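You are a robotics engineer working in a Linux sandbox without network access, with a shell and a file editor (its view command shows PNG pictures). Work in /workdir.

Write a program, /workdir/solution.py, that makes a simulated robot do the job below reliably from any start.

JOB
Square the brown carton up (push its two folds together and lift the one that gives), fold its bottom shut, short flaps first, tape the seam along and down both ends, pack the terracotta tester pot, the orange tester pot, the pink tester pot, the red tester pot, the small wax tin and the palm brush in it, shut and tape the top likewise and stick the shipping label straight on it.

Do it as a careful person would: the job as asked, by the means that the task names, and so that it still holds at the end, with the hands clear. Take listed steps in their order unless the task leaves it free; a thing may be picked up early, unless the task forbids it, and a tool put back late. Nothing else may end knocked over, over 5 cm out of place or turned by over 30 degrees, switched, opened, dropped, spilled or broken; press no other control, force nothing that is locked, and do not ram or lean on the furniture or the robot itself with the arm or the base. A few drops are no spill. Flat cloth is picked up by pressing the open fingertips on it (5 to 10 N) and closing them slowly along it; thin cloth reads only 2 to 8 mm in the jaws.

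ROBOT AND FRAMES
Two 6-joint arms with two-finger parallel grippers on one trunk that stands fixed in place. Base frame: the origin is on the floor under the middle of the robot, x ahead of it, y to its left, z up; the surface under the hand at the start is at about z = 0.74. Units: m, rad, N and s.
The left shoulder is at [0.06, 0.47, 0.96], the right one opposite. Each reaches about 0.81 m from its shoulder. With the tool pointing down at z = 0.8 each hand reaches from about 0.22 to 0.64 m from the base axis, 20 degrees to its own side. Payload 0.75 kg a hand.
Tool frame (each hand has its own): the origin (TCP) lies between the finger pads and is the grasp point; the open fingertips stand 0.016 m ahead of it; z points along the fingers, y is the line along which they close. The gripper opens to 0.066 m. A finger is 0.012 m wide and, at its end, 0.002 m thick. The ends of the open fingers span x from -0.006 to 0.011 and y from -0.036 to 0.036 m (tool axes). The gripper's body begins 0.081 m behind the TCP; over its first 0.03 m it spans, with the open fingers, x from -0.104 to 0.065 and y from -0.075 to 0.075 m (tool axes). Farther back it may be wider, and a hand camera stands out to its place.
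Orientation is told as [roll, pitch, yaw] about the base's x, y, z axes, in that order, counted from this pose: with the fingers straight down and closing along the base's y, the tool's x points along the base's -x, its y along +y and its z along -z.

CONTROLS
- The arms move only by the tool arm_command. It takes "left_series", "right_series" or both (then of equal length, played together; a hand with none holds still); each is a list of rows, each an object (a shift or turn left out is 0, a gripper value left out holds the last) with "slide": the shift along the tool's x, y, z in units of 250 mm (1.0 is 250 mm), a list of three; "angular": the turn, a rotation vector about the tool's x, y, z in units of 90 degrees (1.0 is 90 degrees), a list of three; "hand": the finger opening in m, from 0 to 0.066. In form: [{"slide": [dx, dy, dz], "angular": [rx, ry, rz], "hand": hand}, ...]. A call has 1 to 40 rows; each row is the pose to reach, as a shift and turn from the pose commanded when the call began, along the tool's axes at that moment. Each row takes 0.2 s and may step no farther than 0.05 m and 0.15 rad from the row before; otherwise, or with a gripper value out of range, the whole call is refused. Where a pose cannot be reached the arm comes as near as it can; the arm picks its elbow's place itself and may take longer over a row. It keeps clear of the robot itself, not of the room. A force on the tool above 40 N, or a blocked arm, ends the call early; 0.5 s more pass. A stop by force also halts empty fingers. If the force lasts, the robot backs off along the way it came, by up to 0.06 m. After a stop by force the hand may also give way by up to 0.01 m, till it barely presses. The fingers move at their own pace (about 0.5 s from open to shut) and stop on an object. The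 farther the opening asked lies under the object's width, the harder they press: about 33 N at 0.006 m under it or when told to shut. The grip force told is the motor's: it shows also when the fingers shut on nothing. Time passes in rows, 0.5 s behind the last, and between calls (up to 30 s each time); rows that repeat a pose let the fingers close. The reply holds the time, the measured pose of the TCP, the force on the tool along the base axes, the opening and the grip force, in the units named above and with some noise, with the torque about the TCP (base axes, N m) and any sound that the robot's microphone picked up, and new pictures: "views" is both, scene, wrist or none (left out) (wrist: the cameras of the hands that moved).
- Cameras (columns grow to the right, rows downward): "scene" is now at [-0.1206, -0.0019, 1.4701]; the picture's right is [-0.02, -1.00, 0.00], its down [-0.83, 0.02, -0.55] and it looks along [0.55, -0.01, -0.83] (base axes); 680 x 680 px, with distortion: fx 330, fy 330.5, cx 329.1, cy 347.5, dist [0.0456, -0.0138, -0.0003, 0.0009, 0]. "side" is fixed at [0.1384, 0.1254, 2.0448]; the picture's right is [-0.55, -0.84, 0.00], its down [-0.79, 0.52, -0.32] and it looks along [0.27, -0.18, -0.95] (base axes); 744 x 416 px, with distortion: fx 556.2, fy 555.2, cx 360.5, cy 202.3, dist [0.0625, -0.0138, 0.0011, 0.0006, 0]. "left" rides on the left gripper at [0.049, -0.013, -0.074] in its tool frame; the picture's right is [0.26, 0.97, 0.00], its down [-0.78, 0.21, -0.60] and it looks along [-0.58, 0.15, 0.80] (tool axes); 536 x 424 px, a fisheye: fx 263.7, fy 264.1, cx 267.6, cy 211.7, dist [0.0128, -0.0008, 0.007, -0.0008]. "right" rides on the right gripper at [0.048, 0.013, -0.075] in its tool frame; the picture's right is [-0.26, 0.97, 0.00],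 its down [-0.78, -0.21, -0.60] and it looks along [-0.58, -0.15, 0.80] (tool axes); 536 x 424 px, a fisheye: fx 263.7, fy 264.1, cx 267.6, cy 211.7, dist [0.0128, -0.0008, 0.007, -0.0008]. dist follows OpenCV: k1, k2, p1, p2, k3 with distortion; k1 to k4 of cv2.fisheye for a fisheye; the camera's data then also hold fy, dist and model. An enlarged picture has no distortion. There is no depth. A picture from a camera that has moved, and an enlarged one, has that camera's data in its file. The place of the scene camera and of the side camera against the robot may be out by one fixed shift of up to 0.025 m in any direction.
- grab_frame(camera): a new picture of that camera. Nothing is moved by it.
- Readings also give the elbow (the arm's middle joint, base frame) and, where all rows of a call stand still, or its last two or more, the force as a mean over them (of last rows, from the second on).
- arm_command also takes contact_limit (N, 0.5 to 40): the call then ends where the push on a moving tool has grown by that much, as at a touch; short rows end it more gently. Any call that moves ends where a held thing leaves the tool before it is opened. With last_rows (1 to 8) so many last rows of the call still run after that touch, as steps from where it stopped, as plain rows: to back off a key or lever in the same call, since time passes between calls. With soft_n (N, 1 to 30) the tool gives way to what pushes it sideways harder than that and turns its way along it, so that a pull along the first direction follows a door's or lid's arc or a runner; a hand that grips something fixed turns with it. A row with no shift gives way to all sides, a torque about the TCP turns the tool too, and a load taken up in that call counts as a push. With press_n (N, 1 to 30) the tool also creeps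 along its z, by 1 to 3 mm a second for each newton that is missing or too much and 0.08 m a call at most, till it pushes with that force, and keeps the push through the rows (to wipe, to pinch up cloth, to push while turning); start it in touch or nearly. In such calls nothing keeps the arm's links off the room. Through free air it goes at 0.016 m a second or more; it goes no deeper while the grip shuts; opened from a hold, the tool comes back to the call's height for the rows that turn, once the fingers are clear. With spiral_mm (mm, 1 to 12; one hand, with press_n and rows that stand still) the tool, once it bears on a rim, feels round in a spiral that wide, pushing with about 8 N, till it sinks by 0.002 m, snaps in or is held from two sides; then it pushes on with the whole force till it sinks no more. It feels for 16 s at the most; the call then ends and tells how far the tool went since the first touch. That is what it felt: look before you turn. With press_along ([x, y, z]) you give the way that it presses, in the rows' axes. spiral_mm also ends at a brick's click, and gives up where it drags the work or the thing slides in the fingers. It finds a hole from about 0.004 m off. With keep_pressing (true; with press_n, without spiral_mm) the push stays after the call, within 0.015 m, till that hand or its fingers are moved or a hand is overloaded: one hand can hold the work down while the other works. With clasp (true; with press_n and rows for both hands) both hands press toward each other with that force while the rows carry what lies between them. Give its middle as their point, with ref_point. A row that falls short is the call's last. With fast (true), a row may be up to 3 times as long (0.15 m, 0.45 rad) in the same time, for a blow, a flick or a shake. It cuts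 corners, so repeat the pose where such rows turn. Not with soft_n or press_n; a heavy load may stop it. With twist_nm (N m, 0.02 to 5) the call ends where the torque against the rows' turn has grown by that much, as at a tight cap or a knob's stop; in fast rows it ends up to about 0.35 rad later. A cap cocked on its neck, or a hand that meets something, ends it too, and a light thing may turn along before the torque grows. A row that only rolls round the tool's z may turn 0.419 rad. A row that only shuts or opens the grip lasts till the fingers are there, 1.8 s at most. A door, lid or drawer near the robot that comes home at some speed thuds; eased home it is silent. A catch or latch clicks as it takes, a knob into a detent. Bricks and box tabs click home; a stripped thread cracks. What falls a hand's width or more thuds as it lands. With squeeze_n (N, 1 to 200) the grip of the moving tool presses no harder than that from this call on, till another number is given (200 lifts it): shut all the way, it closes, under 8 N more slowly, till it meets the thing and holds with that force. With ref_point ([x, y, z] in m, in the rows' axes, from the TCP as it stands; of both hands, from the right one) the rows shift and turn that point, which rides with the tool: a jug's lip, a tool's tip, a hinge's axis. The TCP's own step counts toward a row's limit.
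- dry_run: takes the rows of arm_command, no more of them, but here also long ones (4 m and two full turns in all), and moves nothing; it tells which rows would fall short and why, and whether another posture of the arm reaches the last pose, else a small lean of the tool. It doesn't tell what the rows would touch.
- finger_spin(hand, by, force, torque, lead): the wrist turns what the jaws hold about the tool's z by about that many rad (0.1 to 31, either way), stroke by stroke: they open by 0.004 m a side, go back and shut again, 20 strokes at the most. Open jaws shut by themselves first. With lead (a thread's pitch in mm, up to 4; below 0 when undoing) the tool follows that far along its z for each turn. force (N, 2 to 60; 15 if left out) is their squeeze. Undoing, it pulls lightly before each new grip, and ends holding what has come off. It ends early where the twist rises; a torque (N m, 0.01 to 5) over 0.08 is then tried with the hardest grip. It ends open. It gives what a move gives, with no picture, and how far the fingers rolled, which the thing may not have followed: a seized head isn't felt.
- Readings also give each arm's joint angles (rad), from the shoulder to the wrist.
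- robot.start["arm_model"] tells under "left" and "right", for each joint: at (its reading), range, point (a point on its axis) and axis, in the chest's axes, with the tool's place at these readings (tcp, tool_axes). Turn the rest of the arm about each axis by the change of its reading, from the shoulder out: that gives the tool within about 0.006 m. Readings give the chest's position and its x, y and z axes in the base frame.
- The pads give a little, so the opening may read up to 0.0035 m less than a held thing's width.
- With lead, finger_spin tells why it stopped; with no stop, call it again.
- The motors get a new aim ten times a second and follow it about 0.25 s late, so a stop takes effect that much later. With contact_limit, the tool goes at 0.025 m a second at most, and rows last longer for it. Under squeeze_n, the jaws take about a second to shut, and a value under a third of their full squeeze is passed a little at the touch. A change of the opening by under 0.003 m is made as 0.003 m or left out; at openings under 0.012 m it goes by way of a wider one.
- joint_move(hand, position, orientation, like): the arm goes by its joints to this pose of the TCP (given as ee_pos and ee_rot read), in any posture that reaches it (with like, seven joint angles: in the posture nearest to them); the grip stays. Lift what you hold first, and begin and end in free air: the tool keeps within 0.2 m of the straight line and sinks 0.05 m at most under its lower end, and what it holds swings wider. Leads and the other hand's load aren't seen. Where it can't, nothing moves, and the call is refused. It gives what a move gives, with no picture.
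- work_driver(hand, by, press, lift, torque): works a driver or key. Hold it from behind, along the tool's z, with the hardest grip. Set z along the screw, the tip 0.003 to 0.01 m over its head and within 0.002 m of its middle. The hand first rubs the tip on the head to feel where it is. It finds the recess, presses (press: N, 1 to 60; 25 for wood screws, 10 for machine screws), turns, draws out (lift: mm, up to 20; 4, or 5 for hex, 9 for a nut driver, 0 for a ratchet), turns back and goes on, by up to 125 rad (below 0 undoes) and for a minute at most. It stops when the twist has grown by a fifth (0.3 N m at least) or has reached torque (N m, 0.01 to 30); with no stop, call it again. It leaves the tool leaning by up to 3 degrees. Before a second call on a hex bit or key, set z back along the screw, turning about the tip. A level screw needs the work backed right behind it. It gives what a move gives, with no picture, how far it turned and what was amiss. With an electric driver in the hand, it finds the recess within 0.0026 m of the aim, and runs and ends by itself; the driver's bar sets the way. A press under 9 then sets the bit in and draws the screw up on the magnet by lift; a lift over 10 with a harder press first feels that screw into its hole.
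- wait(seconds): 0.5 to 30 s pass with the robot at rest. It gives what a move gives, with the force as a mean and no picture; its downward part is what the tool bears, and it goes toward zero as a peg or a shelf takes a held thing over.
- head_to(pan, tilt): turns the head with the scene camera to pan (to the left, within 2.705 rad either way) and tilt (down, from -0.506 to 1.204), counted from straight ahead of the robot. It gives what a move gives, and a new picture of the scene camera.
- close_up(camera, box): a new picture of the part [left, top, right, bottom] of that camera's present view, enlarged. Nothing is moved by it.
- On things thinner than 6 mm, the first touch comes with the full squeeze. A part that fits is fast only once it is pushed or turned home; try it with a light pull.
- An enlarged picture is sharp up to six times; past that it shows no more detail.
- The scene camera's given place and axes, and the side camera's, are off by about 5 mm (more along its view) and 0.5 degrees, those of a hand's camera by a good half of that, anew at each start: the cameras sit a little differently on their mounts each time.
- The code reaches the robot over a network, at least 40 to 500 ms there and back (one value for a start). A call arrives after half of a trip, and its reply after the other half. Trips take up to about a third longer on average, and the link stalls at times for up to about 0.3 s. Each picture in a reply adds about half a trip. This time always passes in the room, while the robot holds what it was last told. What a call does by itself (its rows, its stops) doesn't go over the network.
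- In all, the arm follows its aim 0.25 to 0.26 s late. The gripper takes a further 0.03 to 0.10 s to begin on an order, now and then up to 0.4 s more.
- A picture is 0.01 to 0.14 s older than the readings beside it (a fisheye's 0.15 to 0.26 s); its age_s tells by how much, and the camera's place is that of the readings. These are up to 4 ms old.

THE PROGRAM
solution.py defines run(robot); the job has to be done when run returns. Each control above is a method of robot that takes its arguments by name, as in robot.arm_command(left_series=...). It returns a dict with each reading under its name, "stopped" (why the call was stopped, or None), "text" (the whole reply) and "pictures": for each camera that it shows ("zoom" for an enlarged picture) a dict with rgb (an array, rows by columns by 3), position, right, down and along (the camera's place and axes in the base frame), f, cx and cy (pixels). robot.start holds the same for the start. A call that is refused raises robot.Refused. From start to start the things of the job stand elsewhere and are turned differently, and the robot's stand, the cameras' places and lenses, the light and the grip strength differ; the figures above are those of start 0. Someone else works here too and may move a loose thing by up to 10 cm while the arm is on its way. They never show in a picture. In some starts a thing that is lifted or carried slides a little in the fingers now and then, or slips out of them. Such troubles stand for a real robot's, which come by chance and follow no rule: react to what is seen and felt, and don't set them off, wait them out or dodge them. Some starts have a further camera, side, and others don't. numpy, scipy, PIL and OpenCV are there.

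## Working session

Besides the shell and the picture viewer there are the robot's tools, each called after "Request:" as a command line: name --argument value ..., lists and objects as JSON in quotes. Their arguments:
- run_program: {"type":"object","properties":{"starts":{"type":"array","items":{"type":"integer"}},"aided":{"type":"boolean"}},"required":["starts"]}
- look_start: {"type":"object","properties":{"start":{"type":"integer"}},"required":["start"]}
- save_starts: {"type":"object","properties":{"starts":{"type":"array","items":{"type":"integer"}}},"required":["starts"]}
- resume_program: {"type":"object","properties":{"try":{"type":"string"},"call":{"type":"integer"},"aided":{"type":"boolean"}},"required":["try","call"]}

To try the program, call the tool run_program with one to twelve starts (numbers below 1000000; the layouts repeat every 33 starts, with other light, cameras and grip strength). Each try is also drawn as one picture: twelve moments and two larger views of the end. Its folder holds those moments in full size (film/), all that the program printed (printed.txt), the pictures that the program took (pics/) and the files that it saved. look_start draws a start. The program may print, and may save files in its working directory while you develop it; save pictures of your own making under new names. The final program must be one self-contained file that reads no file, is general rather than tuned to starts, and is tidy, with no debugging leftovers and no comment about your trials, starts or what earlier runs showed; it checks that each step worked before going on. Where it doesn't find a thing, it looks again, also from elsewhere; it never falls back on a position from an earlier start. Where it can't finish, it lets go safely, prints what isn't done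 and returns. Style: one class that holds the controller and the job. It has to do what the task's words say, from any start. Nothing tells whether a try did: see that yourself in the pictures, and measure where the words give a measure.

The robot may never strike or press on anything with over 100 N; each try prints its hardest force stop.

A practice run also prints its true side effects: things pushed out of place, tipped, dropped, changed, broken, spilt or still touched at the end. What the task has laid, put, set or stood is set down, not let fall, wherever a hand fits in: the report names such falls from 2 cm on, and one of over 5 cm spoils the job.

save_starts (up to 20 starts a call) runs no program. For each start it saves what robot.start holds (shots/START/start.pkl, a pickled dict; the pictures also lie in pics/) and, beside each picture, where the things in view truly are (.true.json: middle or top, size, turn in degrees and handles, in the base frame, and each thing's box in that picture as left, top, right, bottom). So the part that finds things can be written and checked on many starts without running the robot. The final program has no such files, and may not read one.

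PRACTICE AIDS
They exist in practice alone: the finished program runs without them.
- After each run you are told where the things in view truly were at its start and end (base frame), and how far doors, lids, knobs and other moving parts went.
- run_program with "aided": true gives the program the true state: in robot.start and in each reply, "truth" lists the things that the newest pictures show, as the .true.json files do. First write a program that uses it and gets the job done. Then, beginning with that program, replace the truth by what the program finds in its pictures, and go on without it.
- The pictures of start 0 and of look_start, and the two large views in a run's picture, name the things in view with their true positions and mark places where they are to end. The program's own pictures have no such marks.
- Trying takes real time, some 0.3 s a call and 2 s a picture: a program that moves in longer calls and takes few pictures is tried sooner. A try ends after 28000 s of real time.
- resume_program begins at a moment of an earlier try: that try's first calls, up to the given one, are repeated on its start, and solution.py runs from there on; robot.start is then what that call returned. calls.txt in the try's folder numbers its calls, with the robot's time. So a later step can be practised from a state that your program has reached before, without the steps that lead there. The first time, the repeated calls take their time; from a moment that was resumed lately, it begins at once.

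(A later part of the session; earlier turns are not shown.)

View /workdir/tmp/m.png

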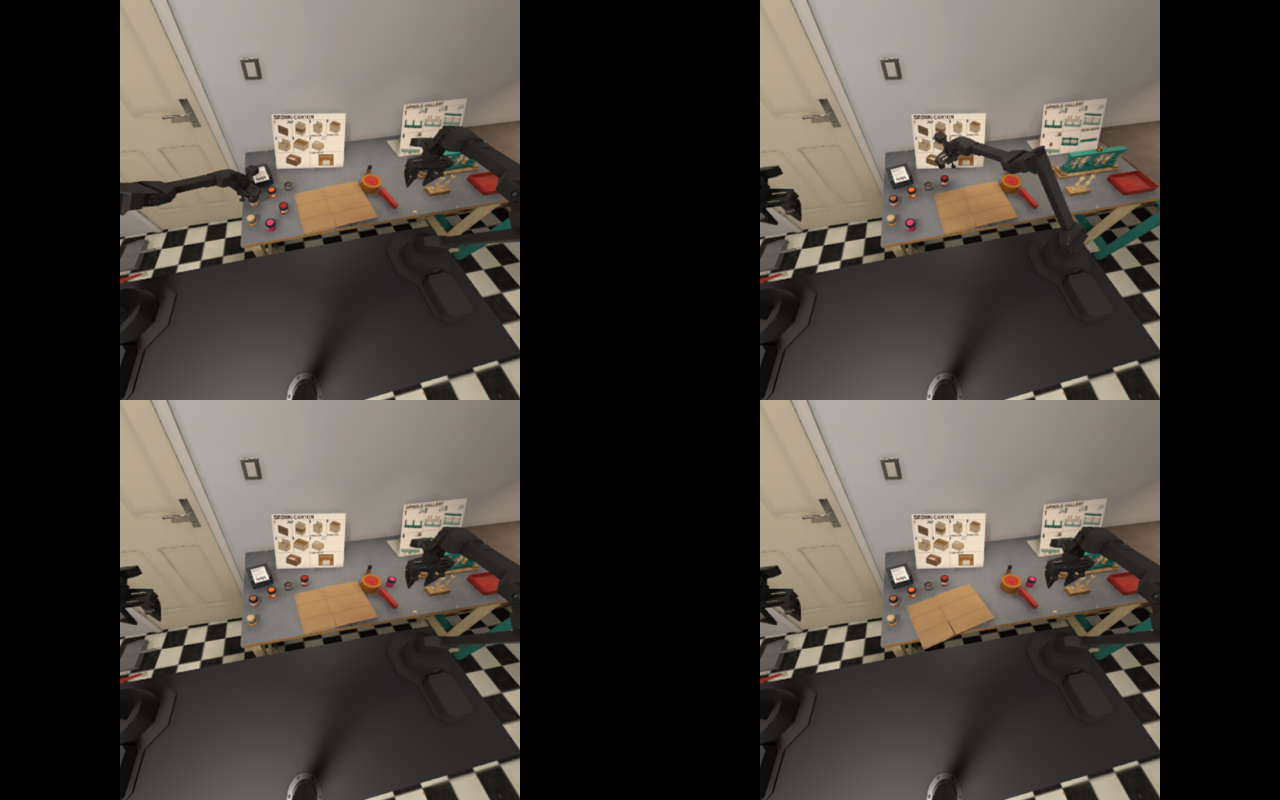

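```bash
cd /workdir; ls; wc -l src/*.py exp/dev.py tools/*.py | tail -40; cat b.sh; cat l.sh
```

```text
b.sh
exp
l.sh
pics
runs
shots
solution.py
src
start0
tmp
tools
   214 src/30_ctrl.py
   160 src/40_look.py
    92 src/45_carry.py
   158 src/50_square.py
    61 src/55_flaps.py
   108 src/60_tape.py
     5 src/65_pack.py
   111 exp/dev.py
    12 tools/body.py
    30 tools/cal.py
    51 tools/cal2.py
    17 tools/cal3.py
    36 tools/cal4.py
    41 tools/cal5.py
     4 tools/cal6.py
    45 tools/cam.py
    29 tools/det.py
    17 tools/det2.py
     7 tools/dj.py
    50 tools/dry.py
    47 tools/gfit.py
    18 tools/gunov.py
     8 tools/j.py
    22 tools/kfit.py
    31 tools/kin.py
    30 tools/lagfit.py
    34 tools/lay.py
    66 tools/lib.py
    30 tools/m.py
    14 tools/mont.py
    11 tools/pick.py
    15 tools/plan.py
    51 tools/pnp.py
    10 tools/st.py
    14 tools/tapekin.py
    36 tools/tipfit.py
     9 tools/truth.py
    14 tools/v.py
    13 tools/wr.py
  2348 total
#!/bin/bash
# b.sh expfile [run[_startN] call]
cd /workdir
python3 - "$@" <<'P'
import sys,pickle,glob
a=sys.argv[1:]; R=None
if len(a)>1:
    r=a[1].split('_'); d=glob.glob(f'runs/{int(r[0]):03d}_'+('start'+r[1] if len(r)>1 else '*'))[0]; n=int(a[2])
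    with open(d+'/state.pk','rb') as f:
        while True:
            try: k,s=pickle.load(f)
            except EOFError: break
            if k==n: R=s
    assert R; print(d,n)
src=''.join(open(f).read() for f in sorted(glob.glob('src/[0-8]*.py')))
open('solution.py','w').write(src+f'\nRESUME={R!r}\n'+open('exp/dev.py').read()+open('exp/'+a[0]+'.py').read())
P
[ -n "$2" ] && python3 tools/dry.py
#!/bin/bash
# l.sh [width] [tail]: logs of the newest run
cd /workdir; n=$(ls runs | tail -1 | cut -c1-3)
for d in runs/${n}_*; do echo "== $d"; cut -c1-${1:-190} $d/log.txt | tail -${2:-200}; done
```

```bash
cd /workdir; cat src/10_geom.py src/20_see.py
```

```text
"""Makes up a flat carton, tapes it, packs it and labels it with two arms."""
import collections
import itertools

import cv2
import numpy as np
from scipy.optimize import least_squares
from scipy.spatial.transform import Rotation

X, Y, Z = np.eye(3)
HANDS = ("left", "right")
CAMERAS = HANDS + ("scene",)
TOOL_DOWN = np.diag([-1.0, 1.0, -1.0])
Row = collections.namedtuple("Row", "sent aim opening push way joints")
Errors = collections.namedtuple("Errors", "seat joints base")
Thing = collections.namedtuple("Thing", "width height grip rings")

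# The arm: shoulder places, link lengths, joint ranges and joint stiffness (N m / rad).
SHOULDER = {"left": np.array([0.06, 0.47, 0.96]), "right": np.array([0.06, -0.47, 0.96])}
UPPER_ARM = np.array([0.0595, 0.0, 0.3])
FOREARM, WRIST_TO_TCP = 0.3, 0.1998
JOINT_RANGE = np.array([[-3.054, 3.054], [-1.815, 1.221], [0.2, 3.106],
                        [-3.054, 3.054], [-1.832, 2.199], [-3.054, 3.054]])
JOINT_STIFFNESS = np.array([60.0, 265.0, 227.0, 10.4, 37.0, 10.4])
TIP = np.array([0.0045, 0.0, 0.016])
OPEN = 0.066
JOINT_SIGN = {"left": np.array([-1, 1, 1, -1, 1, -1]), "right": np.ones(6)}
FINGER_END = np.array([[0.0149, 0.043, -0.009], [0.009, 0.035, 0.016], [0.009, 0.0328, 0.016],
                       [-0.0002, 0.0328, 0.016], [-0.0051, 0.033, -0.009]])
HAND_PARTS = [((-0.022, 0.022), (-0.075, 0.075), (-0.106, -0.081)), ((-0.113, -0.06), (-0.021, 0.021), (-0.145, -0.1)),
              ((0.034, 0.065), (-0.027, 0.027), (-0.098, -0.068)), ((-0.03, 0.03), (-0.03, 0.03), (-0.23, -0.106))]
HAND_STRUTS = [((-0.07, -0.02), (-0.015, 0.015), (-0.17, -0.12)), ((-0.025, 0.025), (-0.055, 0.055), (-0.15, -0.1))]
HAND_CAMERA = np.array([0.049, 0.0, -0.074])
PARKED = {"left": (np.array([0.3, 0.42, 1.0]), TOOL_DOWN), "right": (np.array([0.28, -0.52, 1.0]), TOOL_DOWN)}
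HEAD_PAN, HEAD_TILT = -0.2, 0.9

# The table and the carton.
TABLE = 0.74
LENGTH, WIDTH, HEIGHT, FLAP, CARD, SLOT = 0.22, 0.16, 0.102, 0.08, 0.0034, 0.0074
FLAT_TOP, SHORT_HINGE, LONG_HINGE = 0.0122, 0.1117, 0.0817
CLASP, SHOVE = 6, 0.11

# Where the box is worked on, and where it is laid on its side to be turned over: x, y and the heading of its length.
WORK, ON_SIDE = np.array([[0.395, -0.19, -59.0], [0.46, -0.14, -73.0]])

# Colours, as ranges of lightness, warmth and greenness against the bare table.
COLOURS = {"card": ((0.2, 1.9), (0.105, 0.6), (-0.04, 0.04)), "tape": ((0.2, 1.9), (0.28, 0.7), (-0.04, 0.04)),
           "red": ((0.2, 1.9), (0.28, 0.9), (-0.4, -0.11)), "paint": ((0.2, 1.9), (0.18, 0.9), (-0.4, -0.035)),
           "black": ((0, 0.53), (-0.2, 0.2), (-0.1, 0.1)), "paper": ((1.45, 9), (-0.08, 0.1), (-0.04, 0.04)),
           "lid": ((0.35, 1.3), (0.06, 0.17), (-0.005, 0.04)), "wood": ((0.4, 1.9), (0.09, 0.3), (0.007, 0.04)),
           "dark": ((0, 0.68), (-0.2, 0.06), (-0.04, 0.04)), "table": ((0.5, 1.5), (-0.06, 0.07), (-0.025, 0.025))}
PAINTS = {"terracotta pot": (0.38, -0.08), "orange pot": (0.49, -0.06), "pink pot": (0.27, -0.25), "red pot": (0.45, -0.21)}

# The things to pack: width, height, width and level of the grip, and the rings (radius, from, to, colour) that they are made of.
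POT = Thing(0.045, 0.052, (0.045, 0.043), [(0.021, 0, 0.006, "paint"), (0.021, 0.006, 0.035, "any"), (0.021, 0.035, 0.04, "paint"),
                                           (0.0225, 0.04, 0.052, "black"), (0.0162, 0.052, 0.052, "paint")])
THINGS = {**dict.fromkeys(PAINTS, POT),
          "wax tin": Thing(0.054, 0.028, (0.054, 0.02), [(0.027, 0, 0.028, "any"), (0.0235, 0.028, 0.028, "lid")]),
          "palm brush": Thing(0.04, 0.062, (0.03, 0.036), [(0.02, 0.004, 0.02, "wood"), (0.0145, 0.027, 0.036, "any"),
                                                           (0.0165, 0.04, 0.06, "wood")])}
LABEL, LABEL_LEVEL, FEEDER = np.array([0.114, 0.076]), 0.815, ((-0.03, 0.085), (-0.058, 0.058), (-0.075, -0.001))

# The things' places in the box: along, across, and the way that the hand leans.
PLACES = [(0, 0.04, 90), (-0.003, -0.04, -103), (0.06, 0.037, 48), (0.06, -0.037, -48), (-0.06, 0.037, 132), (-0.06, -0.037, -132)]
PACKING_TILT, PAD, FLOOR = 30, np.array([0.0045, 0.0, 0.008]), 0.0075

# The tape gun, in its own axes: from the middle of its roller, x toward its nose, z up as it lies.
GUN_LEVEL, ROLLER = 0.768, 0.012
GUN_ROLL, GUN_GRIP = np.array([[-0.106, 0.06, 0.0], [-0.181, 0.0345, -0.017]])
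TAPE_DOWN, ON_END, ON_TOP = 0.05, LENGTH / 2 + CARD + ROLLER, CARD / 2 + ROLLER


def vec(*values):
    return np.array(values, float)


def unit(v):
    return np.asarray(v, float) / np.linalg.norm(v)


def sin(degrees):
    return np.sin(np.radians(degrees))


def cos(degrees):
    return np.cos(np.radians(degrees))


def turn(axis, degrees):
    return Rotation.from_rotvec(unit(axis) * np.radians(degrees)).as_matrix()


def rotvec(R):
    return Rotation.from_matrix(R).as_rotvec()


def between(start, end, t):
    """The pose that lies a share t of the way from one pose to another."""
    return start[0] + t * (end[0] - start[0]), start[1] @ Rotation.from_rotvec(t * rotvec(start[1].T @ end[1])).as_matrix()


def steps_between(start, end, length, angle):
    return max(np.linalg.norm(end[0] - start[0]) / length, np.linalg.norm(rotvec(start[1].T @ end[1])) / angle)


def heading(degrees):
    return vec(np.cos(np.radians(degrees)), np.sin(np.radians(degrees)), 0.0)


def bearing(v):
    return np.degrees(np.arctan2(v[1], v[0]))


def wrap(degrees, period=360.0):
    return (degrees + period / 2) % period - period / 2


def frame(z, y):
    """Tool axes with the fingers along z that close as nearly as possible along y."""
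    z = unit(z)
    y = unit(np.asarray(y, float) - z * (z @ y))
    return np.stack([np.cross(y, z), y, z], axis=1)


def slant(toward, degrees):
    """The direction that leans from straight down toward a level direction."""
    return np.sin(np.radians(degrees)) * unit(toward) - np.cos(np.radians(degrees)) * Z


def leaning(toward, tilt, roll=0.0):
    """Tool axes that lean by tilt toward a bearing; unrolled, the hand's camera is on the lower side."""
    return frame(slant(heading(toward), tilt), heading(toward + 90)) @ turn(Z, roll)


def tipped(point, R, opening=None, push=None):
    """A waypoint that puts the middle between the fingertips at a point."""
    return point - R @ TIP, R, opening, push


def reaching(hand, point, tilt, opening=None, push=None, roll=0.0):
    """A waypoint for the fingertips with the hand leaning in its arm's plane, so that the forearm need not roll."""
    return tipped(point, leaning(bearing(point - SHOULDER[hand]), tilt, roll), opening, push)


def hand_points(p, R, opening):
    """Points on the outside of a hand."""
    points = [point for part in HAND_PARTS for point in itertools.product(*(np.linspace(*span, 4) for span in part))]
    points += [(x, side * (opening / 2 + 0.003 + 0.022 * t), 0.016 - 0.071 * t)
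               for t in np.linspace(0, 1, 8) for x in (-0.028 * t, 0.0045, 0.009 + 0.019 * t) for side in (-1, 1)]
    return p + np.array(points) @ R.T


def level_of(place, z):
    return vec(place[0], place[1], z)


def block(middle, top, radius=0.0, half=(0.0, 0.0), axis=X):
    """Something that stands on the table: a rectangle that is widened by a radius."""
    return np.asarray(middle[:2], float), np.array([axis[:2], np.cross(Z, axis)[:2]]), np.array(half), radius, top


def outline(ground):
    """Points on the table round a block's rectangle."""
    middle, axes, half = ground[:3]
    own = [pair for t in np.linspace(-1, 1, 17) for side in (-1, 1) for pair in ((t, side), (side, t))]
    return np.c_[middle + own * half @ axes, np.full(len(own), TABLE)]


def clearance(points, blocks):
    """The least distance of points from blocks."""
    least = 1.0
    for middle, axes, half, radius, top in blocks:
        beyond = np.abs((points[:, :2] - middle) @ axes.T) - half
        aside = np.linalg.norm(np.maximum(beyond, 0), axis=1) + np.minimum(beyond.max(axis=1), 0) - radius
        above = points[:, 2] - top
        least = min(least, np.where((aside > 0) & (above > 0), np.hypot(aside, above), np.maximum(aside, above)).min())
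    return least


def fold_holds(place, level=0.009):
    """Waypoints on the flat carton's middle line: for the left fingertips, the right hand's lower one, and that at the rising fold."""
    along = heading(place[2])
    fold = level_of(place, TABLE) - (LENGTH + WIDTH) / 2 * along

    def left(d, z, tilt=20, push=None):
        return tipped(fold + d * along + z * Z, leaning(place[2], tilt), 0.04, push)

    def right(d, z, push=None, opening=0.03):
        R = leaning(place[2] + 180, 25, 90)
        return tipped(fold + d * along + z * Z + 0.015 * R[:, 1] * np.sign(R[2, 1]), R, opening, push)

    def corner(angle, inward, down=0.0, slid=0.0, **more):
        return right(slid + LENGTH - inward + WIDTH * cos(angle), WIDTH * sin(angle) + level - 0.0056 - down, **more)

    return left, right, corner


PLATFORM = block((-0.13, 0), 0.85, 0, (0.31, 0.8))
WORK_GROUND = [block(WORK, 1.0, 0.02, (0.115, 0.1), heading(WORK[2])), block(ON_SIDE, 1.0, 0.01, (0.115, 0.09), heading(ON_SIDE[2]))]


def about_y(a):
    return np.array([[np.cos(a), 0, np.sin(a)], [0, 1, 0], [-np.sin(a), 0, np.cos(a)]])


def about_z(a):
    return np.array([[np.cos(a), -np.sin(a), 0], [np.sin(a), np.cos(a), 0], [0, 0, 1]])


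def arm_chain(hand, q):
    """Pose of the TCP, and a point on and the direction of each joint's axis."""
    upper = about_z(q[0]) @ about_y(q[1])
    fore = upper @ about_y(q[2])
    rolled = fore @ about_z(q[3])
    R = rolled @ about_y(q[4]) @ about_z(q[5])
    elbow = SHOULDER[hand] + upper @ UPPER_ARM
    wrist = elbow + FOREARM * fore[:, 2]
    points = np.array([SHOULDER[hand], SHOULDER[hand], elbow, wrist, wrist, wrist])
    axes = np.array([Z, upper[:, 1], upper[:, 1], fore[:, 2], rolled[:, 1], R[:, 2]])
    return wrist + WRIST_TO_TCP * R[:, 2], R, points, axes


def postures(hand, p, R):
    """The joint angles (elbow up, wrist bent either way) for a pose of the TCP; none beyond the reach."""
    w = p - WRIST_TO_TCP * R[:, 2] - SHOULDER[hand]
    upper, lean = np.linalg.norm(UPPER_ARM), np.arctan2(UPPER_ARM[0], UPPER_ARM[2])
    cosine = (w @ w - upper ** 2 - FOREARM ** 2) / (2 * upper * FOREARM)
    if abs(cosine) > 1:
        return []
    bend = np.arccos(cosine)
    waist = np.arctan2(w[1], w[0])
    rise = np.arctan2(np.hypot(w[0], w[1]), w[2]) - np.arctan2(FOREARM * np.sin(bend), upper + FOREARM * cosine)
    M = (about_z(waist) @ about_y(rise + bend)).T @ R
    return [vec(waist, rise - lean, bend + lean, np.arctan2(way * M[1, 2], way * M[0, 2]),
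                way * np.arccos(np.clip(M[2, 2], -1, 1)), np.arctan2(way * M[2, 1], -way * M[2, 0])) for way in (1, -1)]


def arm_joints(hand, p, R, near):
    """The joint angles for a pose that follow on from others without a jump; None beyond the reach."""
    found = [near + wrap(q - near, 2 * np.pi) for q in postures(hand, p, R)]
    return min(found, key=lambda q: np.abs(q - near).sum(), default=None)


def eased_joints(hand, p, R, near):
    """Like arm_joints, but with the wrist nearly straight the tool's axes give a little, so that the forearm rolls slowly."""
    q = arm_joints(hand, p, R, near)
    if q is None or abs(q[3] - near[3]) < 0.05 + 0.5 * abs(q[4]):
        return q
    roll = near[3] + (0.05 + 0.5 * abs(q[4])) * np.sign(q[3] - near[3])

    def miss(others):
        place, axes = arm_chain(hand, np.insert(others, 3, roll))[:2]
        return np.r_[place - p, 0.02 * rotvec(axes.T @ R)]

    return np.insert(least_squares(miss, np.delete(near, 3)).x, 3, roll)


def joint_margin(q):
    """How far (rad) the joints stay from their ends; negative beyond them."""
    if q is None:
        return -1.0
    return min(np.min(q - JOINT_RANGE[:, 0]), np.min(JOINT_RANGE[:, 1] - q), q[2] - 0.45)


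def path_margin(hand, q, path):
    """The least margin of the joints, and of the wrist from being straight, along waypoints."""
    least = 1.0
    for start, end in zip(path[:1] + path, path):
        for t in np.linspace(0, 1, int(steps_between(start, end, 0.04, 0.2)) + 2)[1:]:
            q = arm_joints(hand, *between(start, end, t), q)
            if q is None:
                return -1.0
            least = min(least, joint_margin(q), 0.05 + abs(q[4]) / 2)
    return least


def joint_lag(hand, q, way, force, contact):
    """How far the soft joints rest from their command: sag, a load on the tool, and friction against their way."""
    p, R, points, axes = arm_chain(hand, q)

    def lever(point, pull=-Z):
        return np.einsum("ij,ij->i", np.cross(point - points, pull), axes)

    tool, wrist, elbow = lever(p), lever(points[3]), lever(points[2])
    g1, g2 = tool[1] + (wrist[1] + elbow[1]) / 2, tool[2] + wrist[2] / 2
    sag = vec(0, 22 * g1 + 0.7, 21 * g2, 85 * tool[3], 15 * tool[4] + 0.7, 0) / 1000
    friction = vec(5, 10.7 * abs(g1) + 3.1, 7 * abs(g2) + 4.7, 2.3, 3.3, 4.7) / 1000
    extra = lever(p + R @ contact, force) / JOINT_STIFFNESS
    return sag + extra - way * friction


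# ---------------------------------------------------------------------- pictures
# A view is a picture's dict with two more entries: the camera's true place "p" and axes "R".

def project(view, points):
    c = (np.asarray(points, float) - view["p"]) @ view["R"]
    k, model = view.get("dist"), view.get("model")
    if model == "fisheye":
        r = np.hypot(c[..., 0], c[..., 1]) + 1e-12
        t = np.arctan2(r, c[..., 2])
        x, y = (c[..., i] / r * t * (1 + k[0] * t ** 2 + k[1] * t ** 4 + k[2] * t ** 6 + k[3] * t ** 8) for i in (0, 1))
    else:
        x, y = (c[..., i] / np.maximum(c[..., 2], 1e-4) for i in (0, 1))
        if model:
            r2 = np.minimum(x * x + y * y, 2.5)
            g = 1 + k[0] * r2 + k[1] * r2 ** 2 + k[4] * r2 ** 3
            x, y = x * g + 2 * k[2] * x * y + k[3] * (r2 + 2 * x * x), y * g + k[2] * (r2 + 2 * y * y) + 2 * k[3] * x * y
    return np.stack([view["cx"] + view["f"] * x, view["cy"] + view.get("fy", view["f"]) * y], axis=-1)


def sample(image, uv):
    """The image's values at pixel places, not-a-number outside it."""
    uv = np.asarray(uv, np.float32)
    flat = uv.reshape(-1, 2)
    flat = np.pad(flat, ((0, -len(flat) % 256), (0, 0))).reshape(-1, 256, 2)
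    values = cv2.remap(image, flat, None, cv2.INTER_LINEAR, borderValue=(np.nan,) * 4)
    return values.reshape(-1, *image.shape[2:])[:uv.size // 2].reshape(uv.shape[:-1] + image.shape[2:])


def level_grid(x0, x1, y0, y1, z, step):
    xs, ys = np.meshgrid(np.arange(x0, x1, step), np.arange(y0, y1, step), indexing="ij")
    return np.stack([xs, ys, np.full_like(xs, z)], axis=-1)


def smooth(view):
    if "smooth" not in view:
        view["smooth"] = cv2.GaussianBlur(view["rgb"].astype(np.float32), (0, 0), 0.7)
    return view["smooth"]


def edge_normals(view, points, along, outward):
    """Pixel places of points on edges, and the picture's directions across these edges."""
    uv = project(view, points)
    normals = (project(view, points + 0.001 * along) - uv)[:, ::-1] * [1, -1]
    normals /= np.linalg.norm(normals, axis=1, keepdims=True) + 1e-9
    side = np.einsum("ij,ij->i", project(view, points + 0.001 * outward) - uv, normals)
    return uv, normals * np.where(side < 0, -1, 1)[:, None]


def peaks(strength, steps):
    """For each row: where it is greatest, between the steps, and how great."""
    rows = np.arange(len(strength))
    best = np.clip(strength.argmax(axis=1), 2, strength.shape[1] - 3)
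    near = np.clip(strength[rows[:, None], best[:, None] + np.arange(-2, 3)], 0, None) ** 2 + 1e-9
    return (near * steps[best[:, None] + np.arange(-2, 3)]).sum(axis=1) / near.sum(axis=1), strength[rows, best]


def flat_outline():
    """Points round the flat carton: two that may show as its outline from behind, the one that does from before it, and the way out."""
    half, rim, rows = (LENGTH + WIDTH) / 2, HEIGHT / 2 + FLAP, []
    for side in (-1, 1):
        for d in np.r_[0.012 - half:-0.04:0.006, -0.016:half - 0.006:0.006]:
            long = (d, side * rim, CARD if d < -0.03 else FLAT_TOP)
            short = (d, side * (rim - 0.004), 2 * CARD + 0.035 * (d + half)) if d < -0.03 else long
            rows.append((long, short, (np.nan,) * 3, (0, side, 0)))
        for w in np.r_[-0.12:-0.058:0.006, -0.042:0.043:0.006, 0.06:0.121:0.006]:
            top = vec(side * (half - SLOT / 2 * (abs(w) > HEIGHT / 2)), w, FLAT_TOP if side > 0 else 2 * CARD)
            rows.append((top, top, top - 2 * CARD * Z, (side, 0, 0)))
    return np.array(rows).transpose(1, 0, 2)


def flat_edges(view, place, reach):
    """Matches the flat carton's outline: points in its own axes, the pixels found for them, the edges' normals."""
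    (long, short, foot, outward), axes, middle = flat_outline(), turn(Z, place[2]), level_of(place, TABLE)
    eye = (view["p"] - middle) @ axes
    beyond = [np.sum((edge - eye) * outward, axis=1, keepdims=True) / (eye[2] - edge[:, 2:]) for edge in (long, short)]
    own = np.where(beyond[0] < 0, foot, np.where(beyond[0] > beyond[1], long, short))
    sharp = np.isfinite(own[:, 2])
    own[~sharp] = long[~sharp]
    uv, normals = edge_normals(view, middle + own @ axes.T, np.cross(Z, outward) @ axes.T, outward @ axes.T)
    steps = np.arange(-reach - 2, reach + 2.01, 0.5)
    tone = sample(smooth(view), uv[:, None] + steps[None, :, None] * normals[:, None]) / view["table"]
    warm, light = tone[..., 0] - tone[..., 2], tone.sum(axis=-1)
    fall = np.nan_to_num(warm[:, :-4] - warm[:, 4:], nan=-1)
    fall[~(light[:, 4:] > 0.4 * light[:, :-4])] = -1
    across, strength = peaks(fall, steps[2:-2])
    good = (strength > 0.14) & (sharp | (reach > 12))
    return own[good], (uv + across[:, None] * normals)[good], normals[good]


def table_colour(view):
    """The bare table's colour: the commonest one on the part of it before the robot."""
    colours = sample(smooth(view), project(view, level_grid(0.25, 0.68, -0.72, 0.2, TABLE, 0.006))).reshape(-1, 3)
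    colours = colours[np.isfinite(colours).all(axis=1)]
    light = colours.sum(axis=1)
    colours = colours[light > 0.5 * np.median(light)]
    warm = (colours[:, 0] - colours[:, 2]) / (colours.sum(axis=1) + 20)
    return np.median(colours[warm < np.percentile(warm, 35)], axis=0)


def true_pose(hand, q, errors):
    p, R = arm_chain(hand, q + errors.joints)[:2]
    return p + errors.base, R


def corrected(hand, q, errors, p, R):
    """The true pose of something that rides on a hand and is read at a pose."""
    (read_p, read_R), (true_p, true_R) = arm_chain(hand, q)[:2], true_pose(hand, q, errors)
    return true_p + true_R @ read_R.T @ (p - read_p), true_R @ read_R.T @ R


def set_place(view, errors):
    """Gives a view its camera's true place."""
    camera = view["camera"]
    u, _, v = np.linalg.svd(np.array([view["right"], view["down"], view["along"]]).T)
    p, R = view["position"] + u @ v @ errors[camera].seat[:3], u @ v @ Rotation.from_rotvec(errors[camera].seat[3:]).as_matrix()
    view["p"], view["R"] = corrected(camera, view["q"], errors[camera], p, R) if camera in HANDS else (p, R)
    return view


def finger_edges(view, errors, reach):
    """Matches the ends of the open fingers in their hand's picture: tool points, pixels found, normals."""
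    own, along, outward = [], [], []
    for side in (-1, 1):
        corners = FINGER_END * [1, side, 1]
        for a, b, count in ((corners[0], corners[1], 8), (corners[2], corners[3], 4), (corners[3], corners[4], 8)):
            own += [a + t * (b - a) for t in np.linspace(0.15, 0.85, count)]
            along += [unit(b - a)] * count
            outward += [unit((a + b) / 2 - corners.mean(axis=0))] * count
    p, R = true_pose(view["camera"], view["q"], errors[view["camera"]])
    uv, normals = edge_normals(view, p + np.array(own) @ R.T, np.array(along) @ R.T, np.array(outward) @ R.T)
    steps = np.arange(-reach - 2, reach + 2.01, 0.5)
    light = sample(smooth(view), uv[:, None] + steps[None, :, None] * normals[:, None]).sum(axis=-1)
    across, strength = peaks(np.nan_to_num(light[:, 4:] - light[:, :-4]) * (light[:, :-4] < 200), steps[2:-2])
    good = strength > 70
    return np.array(own)[good], (uv + across[:, None] * normals)[good], normals[good]


def calibrate(views, place):
    """Fits the flat carton's place and the errors of the arms and the cameras to the carton's and the fingers' edges."""
    arm = [0.002, 0.002, 0.003] + [0.005] * 3 + [0.04, 0.01, 0.012, 0.07, 0.05, 0.06] + [0.004, 0.004, 0.002]
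    spread = np.array([0.03, 0.03, 3] + arm * 2 + [0.02] * 3 + [0.009] * 3)
    on_hands = [view for view in views if view["camera"] in HANDS]

    def unpack(x):
        errors = {camera: Errors(*np.split(part, (6, 12))) for camera, part in zip(CAMERAS, np.split(x[3:], (15, 30)))}
        for view in views:
            set_place(view, errors)
        return place + x[:3], errors

    def misses(x):
        at, errors = unpack(x)
        frames = [(level_of(at, TABLE), turn(Z, at[2]))] * len(views)
        frames += [true_pose(view["camera"], view["q"], errors[view["camera"]]) for view in on_hands]
        return [np.einsum("ij,ij->i", project(view, p + own @ R.T) - found, normals)
                for view, (p, R), (own, found, normals) in zip(views + on_hands, frames, matches)]

    def cost(x):
        miss = np.concatenate(misses(x)) / tolerance
        return np.r_[np.sign(miss) * tolerance * np.sqrt(np.log1p(miss ** 2)), 3 * x / spread]

    x = np.zeros(len(spread))
    for reach in (50, 35, 18, 8, 4):
        at, errors = unpack(x)
        matches = [flat_edges(view, at, reach) for view in views] + [finger_edges(view, errors, min(reach, 14)) for view in on_hands]
        tolerance = reach / (2 if reach > 20 else 4)
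        x = least_squares(cost, x, x_scale=spread, max_nfev=12).x
    if np.median([np.sum(np.abs(miss) < 1.5) for miss in misses(x)[:len(views)]]) < 60:
        raise RuntimeError("the cameras don't agree on the flat carton")
    return unpack(x)
```

```bash
cd /workdir; cat exp/dev.py; cat exp/e55.py exp/e57.py
```

```text
import json, pickle, time
DRY=False
np.set_printoptions(precision=3,suppress=True,linewidth=170)
def log(*a):
    with open('log.txt','a') as f: f.write(' '.join(str(x) for x in a)+'\n')
def err(a,t): return '' if t is None else 'err %d %d %.1f'%(*mm((a-t)[:2]),wrap(a[2]-t[2],180))
def mm(v): return np.round(np.asarray(v,float)*1000).astype(int)
NAMES={'terracotta tester pot':'terracotta pot','orange tester pot':'orange pot','pink tester pot':'pink pot','red tester pot':'red pot','small wax tin':'wax tin','palm brush':'palm brush'}
class Dev(CartonJob):
    SKIP=('robot','now','T','watch','follow','approach','roll')
    watch=None; quiet=True; rolling=False
    def follow(s,*a,**k):
        r=super().follow(*a,**k)
        if s.watch: s.zoom(*s.watch)
        if s.rolling and 'right' in a[0]: roller(s)
        return r
    def __init__(s,robot):
        s.n=0; s.T={}; s.t0=time.time()
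        super().__init__(robot)
        if RESUME:
            d=pickle.loads(RESUME); s.__dict__.update(d); s.errors=d.get('errors') or {c:Errors(d['mounts'][c],d['offsets'].get(c),np.zeros(3)) for c in CAMERAS}; s.quiet=True; s.rolling=False; s.t0=time.time()
    def dump(s):
        d={k:v for k,v in s.__dict__.items() if k not in s.SKIP}
        def strip(v):
            if isinstance(v,dict): return {k:(strip(x) if k!='rgb' else np.zeros(x.shape[:2]+(0,),np.uint8)) for k,x in v.items() if k!='smooth'}
            return v
        with open('state.pk','ab') as f: pickle.dump((s.n,pickle.dumps(strip(d))),f)
    def call(s,name,**a):
        s.dump(); h=len(s.heard)
        r=super().call(name,**a); s.n+=1
        if r.get('truth') is not None and r.get('pictures'):
            s.T={t['name'].replace('brown carton ',''):t for t in r['truth']}
            with open('truth.pk','ab') as f: pickle.dump((s.n,s.T),f)
        if name=='arm_command':
            extra=[l[:160] for l in r['text'].split('\n') if not l.startswith(('time_s','left_','right_','chest','head pan','left joints','right joints','stops so','heard'))]
            if extra: log(f'   #{s.n}',extra)
        if s.heard[h:] and (not s.quiet or set(s.heard[h:])-{'rip'}): log(f'   #{s.n} heard',s.heard[h:])
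        return r
    def state(s,h):
        p,R=s.pose(h); L=s.now
        log(f"#{s.n} t={L['time_s']:.0f} {h[0]} tip={p+R@TIP} d={mm(s.held_back(h))} dR={np.round(np.degrees(rotvec(R@s.aim[h][1].T))).astype(int)} F={np.round(L[h+'_force']).astype(int)} o={L[h+'_opening']*1000:.1f} g={L[h+'_grasp_force']:.0f}")
    def play(s,rows,**o):
        super().play(rows,**o)
        if not s.quiet:
            for h in rows: s.state(h)
    def set_joints(s,h):
        j=s.joints(h); t=s.now['time_s']; q=s.q[h]; super().set_joints(h); far=np.abs(j+s.errors[h].joints-q).max()
        if far>.2 or s.now['stopped']: log(f"#{s.n} joints {h[0]} by {far:.2f} in {s.now['time_s']-t:.1f}s",mm(s.held_back(h)),s.now['stopped'] or '')
    def zoom(s,P,size):
        v=s.look_close(np.array(P,float),size); s.truth(); return v
    def truth(s):
        T=s.T
        if T: log(f'  @{s.n}',' | '.join(f"{n} {t.get('centre',t.get('top'))} y{t.get('yaw')} t{t.get('tilt')}" for n,t in T.items() if n in('brown carton','red tape gun')),'|',
            ' '.join(f"{n[0].upper()}{n.split()[1][0]}={t['now']:.0f}" for n,t in sorted(T.items()) if 'now' in t and n.split()[0] in('left','right','front','back')))
    def find_flat(s):
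        v=super().find_flat(); t=trueflat(s); log(f'  #{s.n} flat',s.flat,err(s.flat,t)); return v
    def find_gun(s):
        super().find_gun(); t=truegun(s); log(f'  #{s.n} gun',s.gun,err(s.gun,t))
    def find_label(s):
        super().find_label(); t=s.T.get('shipping label'); log(f'  #{s.n} label',s.label,err(s.label,t and vec(*t['centre'][:2],t['yaw']+90)))
    def look_close(s,*a):
        v=super().look_close(*a); s.TT={**getattr(s,'TT',{}),**{NAMES[k]:t for k,t in s.T.items() if k in NAMES}}; return v
    def find_things(s,*a):
        super().find_things(*a); log(f'  #{s.n} things',' '.join(f"{n[:3]}{mm(p[:2]).tolist()}"+(f"e{mm(p[:2]-s.TT[n]['centre'][:2]).tolist()}" if n in s.TT else '') for n,p in s.things.items()).replace(', ',','))
    def find_box(s,*a,**k):
        try: r=super().find_box(*a,**k)
        except RuntimeError: log('  q %.2f'%s.quality); s.truth(); raise
        log(f'  #{s.n} box',s.rim,round(bearing(s.axis),1),'q %.2f skew %.1f'%(s.quality,r[0]),np.round(r[1]).astype(int),boxerr(s,k.get('lying'))); s.truth(); return r
def traced(name):
    def f(s,*a,**k):
        log(f"#{s.n} t={s.now['time_s']:.0f} real={time.time()-s.t0:.0f} > {name}",*[x if isinstance(x,(str,int,float)) else np.round(x,3) for x in a if isinstance(x,(str,int,float)) or getattr(x,'ndim',0)==1])
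        try: return getattr(CartonJob,name)(s,*a,**k)
        except RuntimeError as e: log(f'#{s.n} !! {name}:',e); raise
    return f
for _n in 'survey make_room pick put drag_flat open_carton stand_up lay_down fold_short_flaps fold_long_flaps hold_seam take_gun start_strip finish_strip put_gun_back let_go take_label lay_label rub_label'.split():
    if hasattr(CartonJob,_n): setattr(Dev,_n,traced(_n))
def run(robot):
    b=Dev(robot)
    try: script(b)
    except Exception:
        import traceback; log(' '.join(l.split(',',1)[-1].strip() for l in traceback.format_exc().split('\n')[1:] if 'solution.py' in l and not l.endswith('in f') or l[:1].isalpha())[-300:])
    b.dump(); log(f"end #{b.n} t={b.now['time_s']:.0f} real={time.time()-b.t0:.0f}")
def trueflat(b):
    if 'brown carton' in b.T: t=b.T['brown carton']; c=vec(*t['centre'][:2],.74)
    elif 'inside' in b.T: t=b.T['inside']; c=vec(*t['top'][:2],.74)+0.045*heading(t['yaw']+90)
    else: return
    yaw=t['yaw']
    ax=[v['axis'] for k,v in b.T.items() if k.endswith('wall')]
    if ax: yaw=yaw+wrap(bearing(ax[0])+90-yaw,180)
    return vec(*(c+.08*heading(yaw))[:2],yaw)
def truegun(b):
    t=b.T.get('red tape gun')
    if t: return vec(*(vec(*t['centre'])+turn(Z,t['yaw'])@(vec(.1385,-.0525,0)+GUN_GRIP))[:2],t['yaw'])
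def boxerr(b,lying):
    T=b.T; F={k:t for k,t in T.items() if k.endswith(' flap')}
    Lg=[t for k,t in F.items() if k.startswith(('front','back'))]
    if not Lg: return ''
    e=unit(vec(*Lg[0]['axis'][:2],0)); e=e if e@b.axis>0 else -e; m=np.cross(Z,e); est=[]
    for k,t in F.items():
        p=vec(*t['pivot']); d=p-b.rim; long=k.startswith(('front','back'))
        if lying: est.append(p-m*np.sign(d@m)*(.051 if long else .047)-(0 if long else e*SHORT_HINGE*np.sign(d@e)))
        elif abs(d[2])<.03: est.append(p-m*LONG_HINGE*np.sign(d@m) if long else p-e*SHORT_HINGE*np.sign(d@e)+.004*Z)
    return est and 'err %d %d %d %.1f n%d'%(*mm(np.array([e,m,Z])@(b.rim-np.mean(est,axis=0))),bearing(b.axis)-bearing(e),len(est))
def roller(b):
    p,R=b.pose('right'); G=R@b.in_hand[1].T; r=p-G@b.in_hand[0]
    A=np.array([b.axis,np.cross(Z,b.axis),Z]); t=b.T.get('red tape gun')
    log('    roller',mm(A@(r-b.rim)),'gun true-model',t and mm(A@(t['centre']-r+G@vec(.1385,-.0525,0))),'axis',np.round(np.degrees(A@G[:,2])))
def truethings(b):
    for k,n in NAMES.items():
        if k in b.T: log('    ',n,b.T[k]['centre'],b.T[k].get('tilt'))
def script(b):
    b.take_hold(); b.survey(); t=trueflat(b); log('  cal',b.counts,mm((b.flat-t)[:2]),round(b.flat[2]-t[2],1),'mount',mm(b.mounts['scene']))
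    b.find_gun(); b.find_label(); b.make_room()
    b.open_carton(0.009); b.find_box([0]*4,0,lying=True)
    b.stand_up(b.rim,b.axis,level_of(WORK,TABLE+.131),heading(WORK[2]))
    b.park(); b.rim,b.axis=level_of(WORK,.922),heading(WORK[2]); b.find_box([0]*4,0)
def script(b):
    self=b; left,right,corner=fold_holds(b.flat,.009); b.quiet=False; W=(level_of(b.flat,.88),.45)
    b.zoom(*W); b.watch=W
    self.follow({"right": [corner(angle, -0.003, 0.002, SHOVE, push=0) for angle in (125, 115, 105)]}, speed=0.05)
    self.follow({"right": [corner(98, -0.008, -0.01, SHOVE, opening=0.05)]}, speed=0.05)
    self.follow({"right": [corner(92, -0.02, -0.06, SHOVE, opening=0.05)]}, speed=0.05); b.look('right')
```

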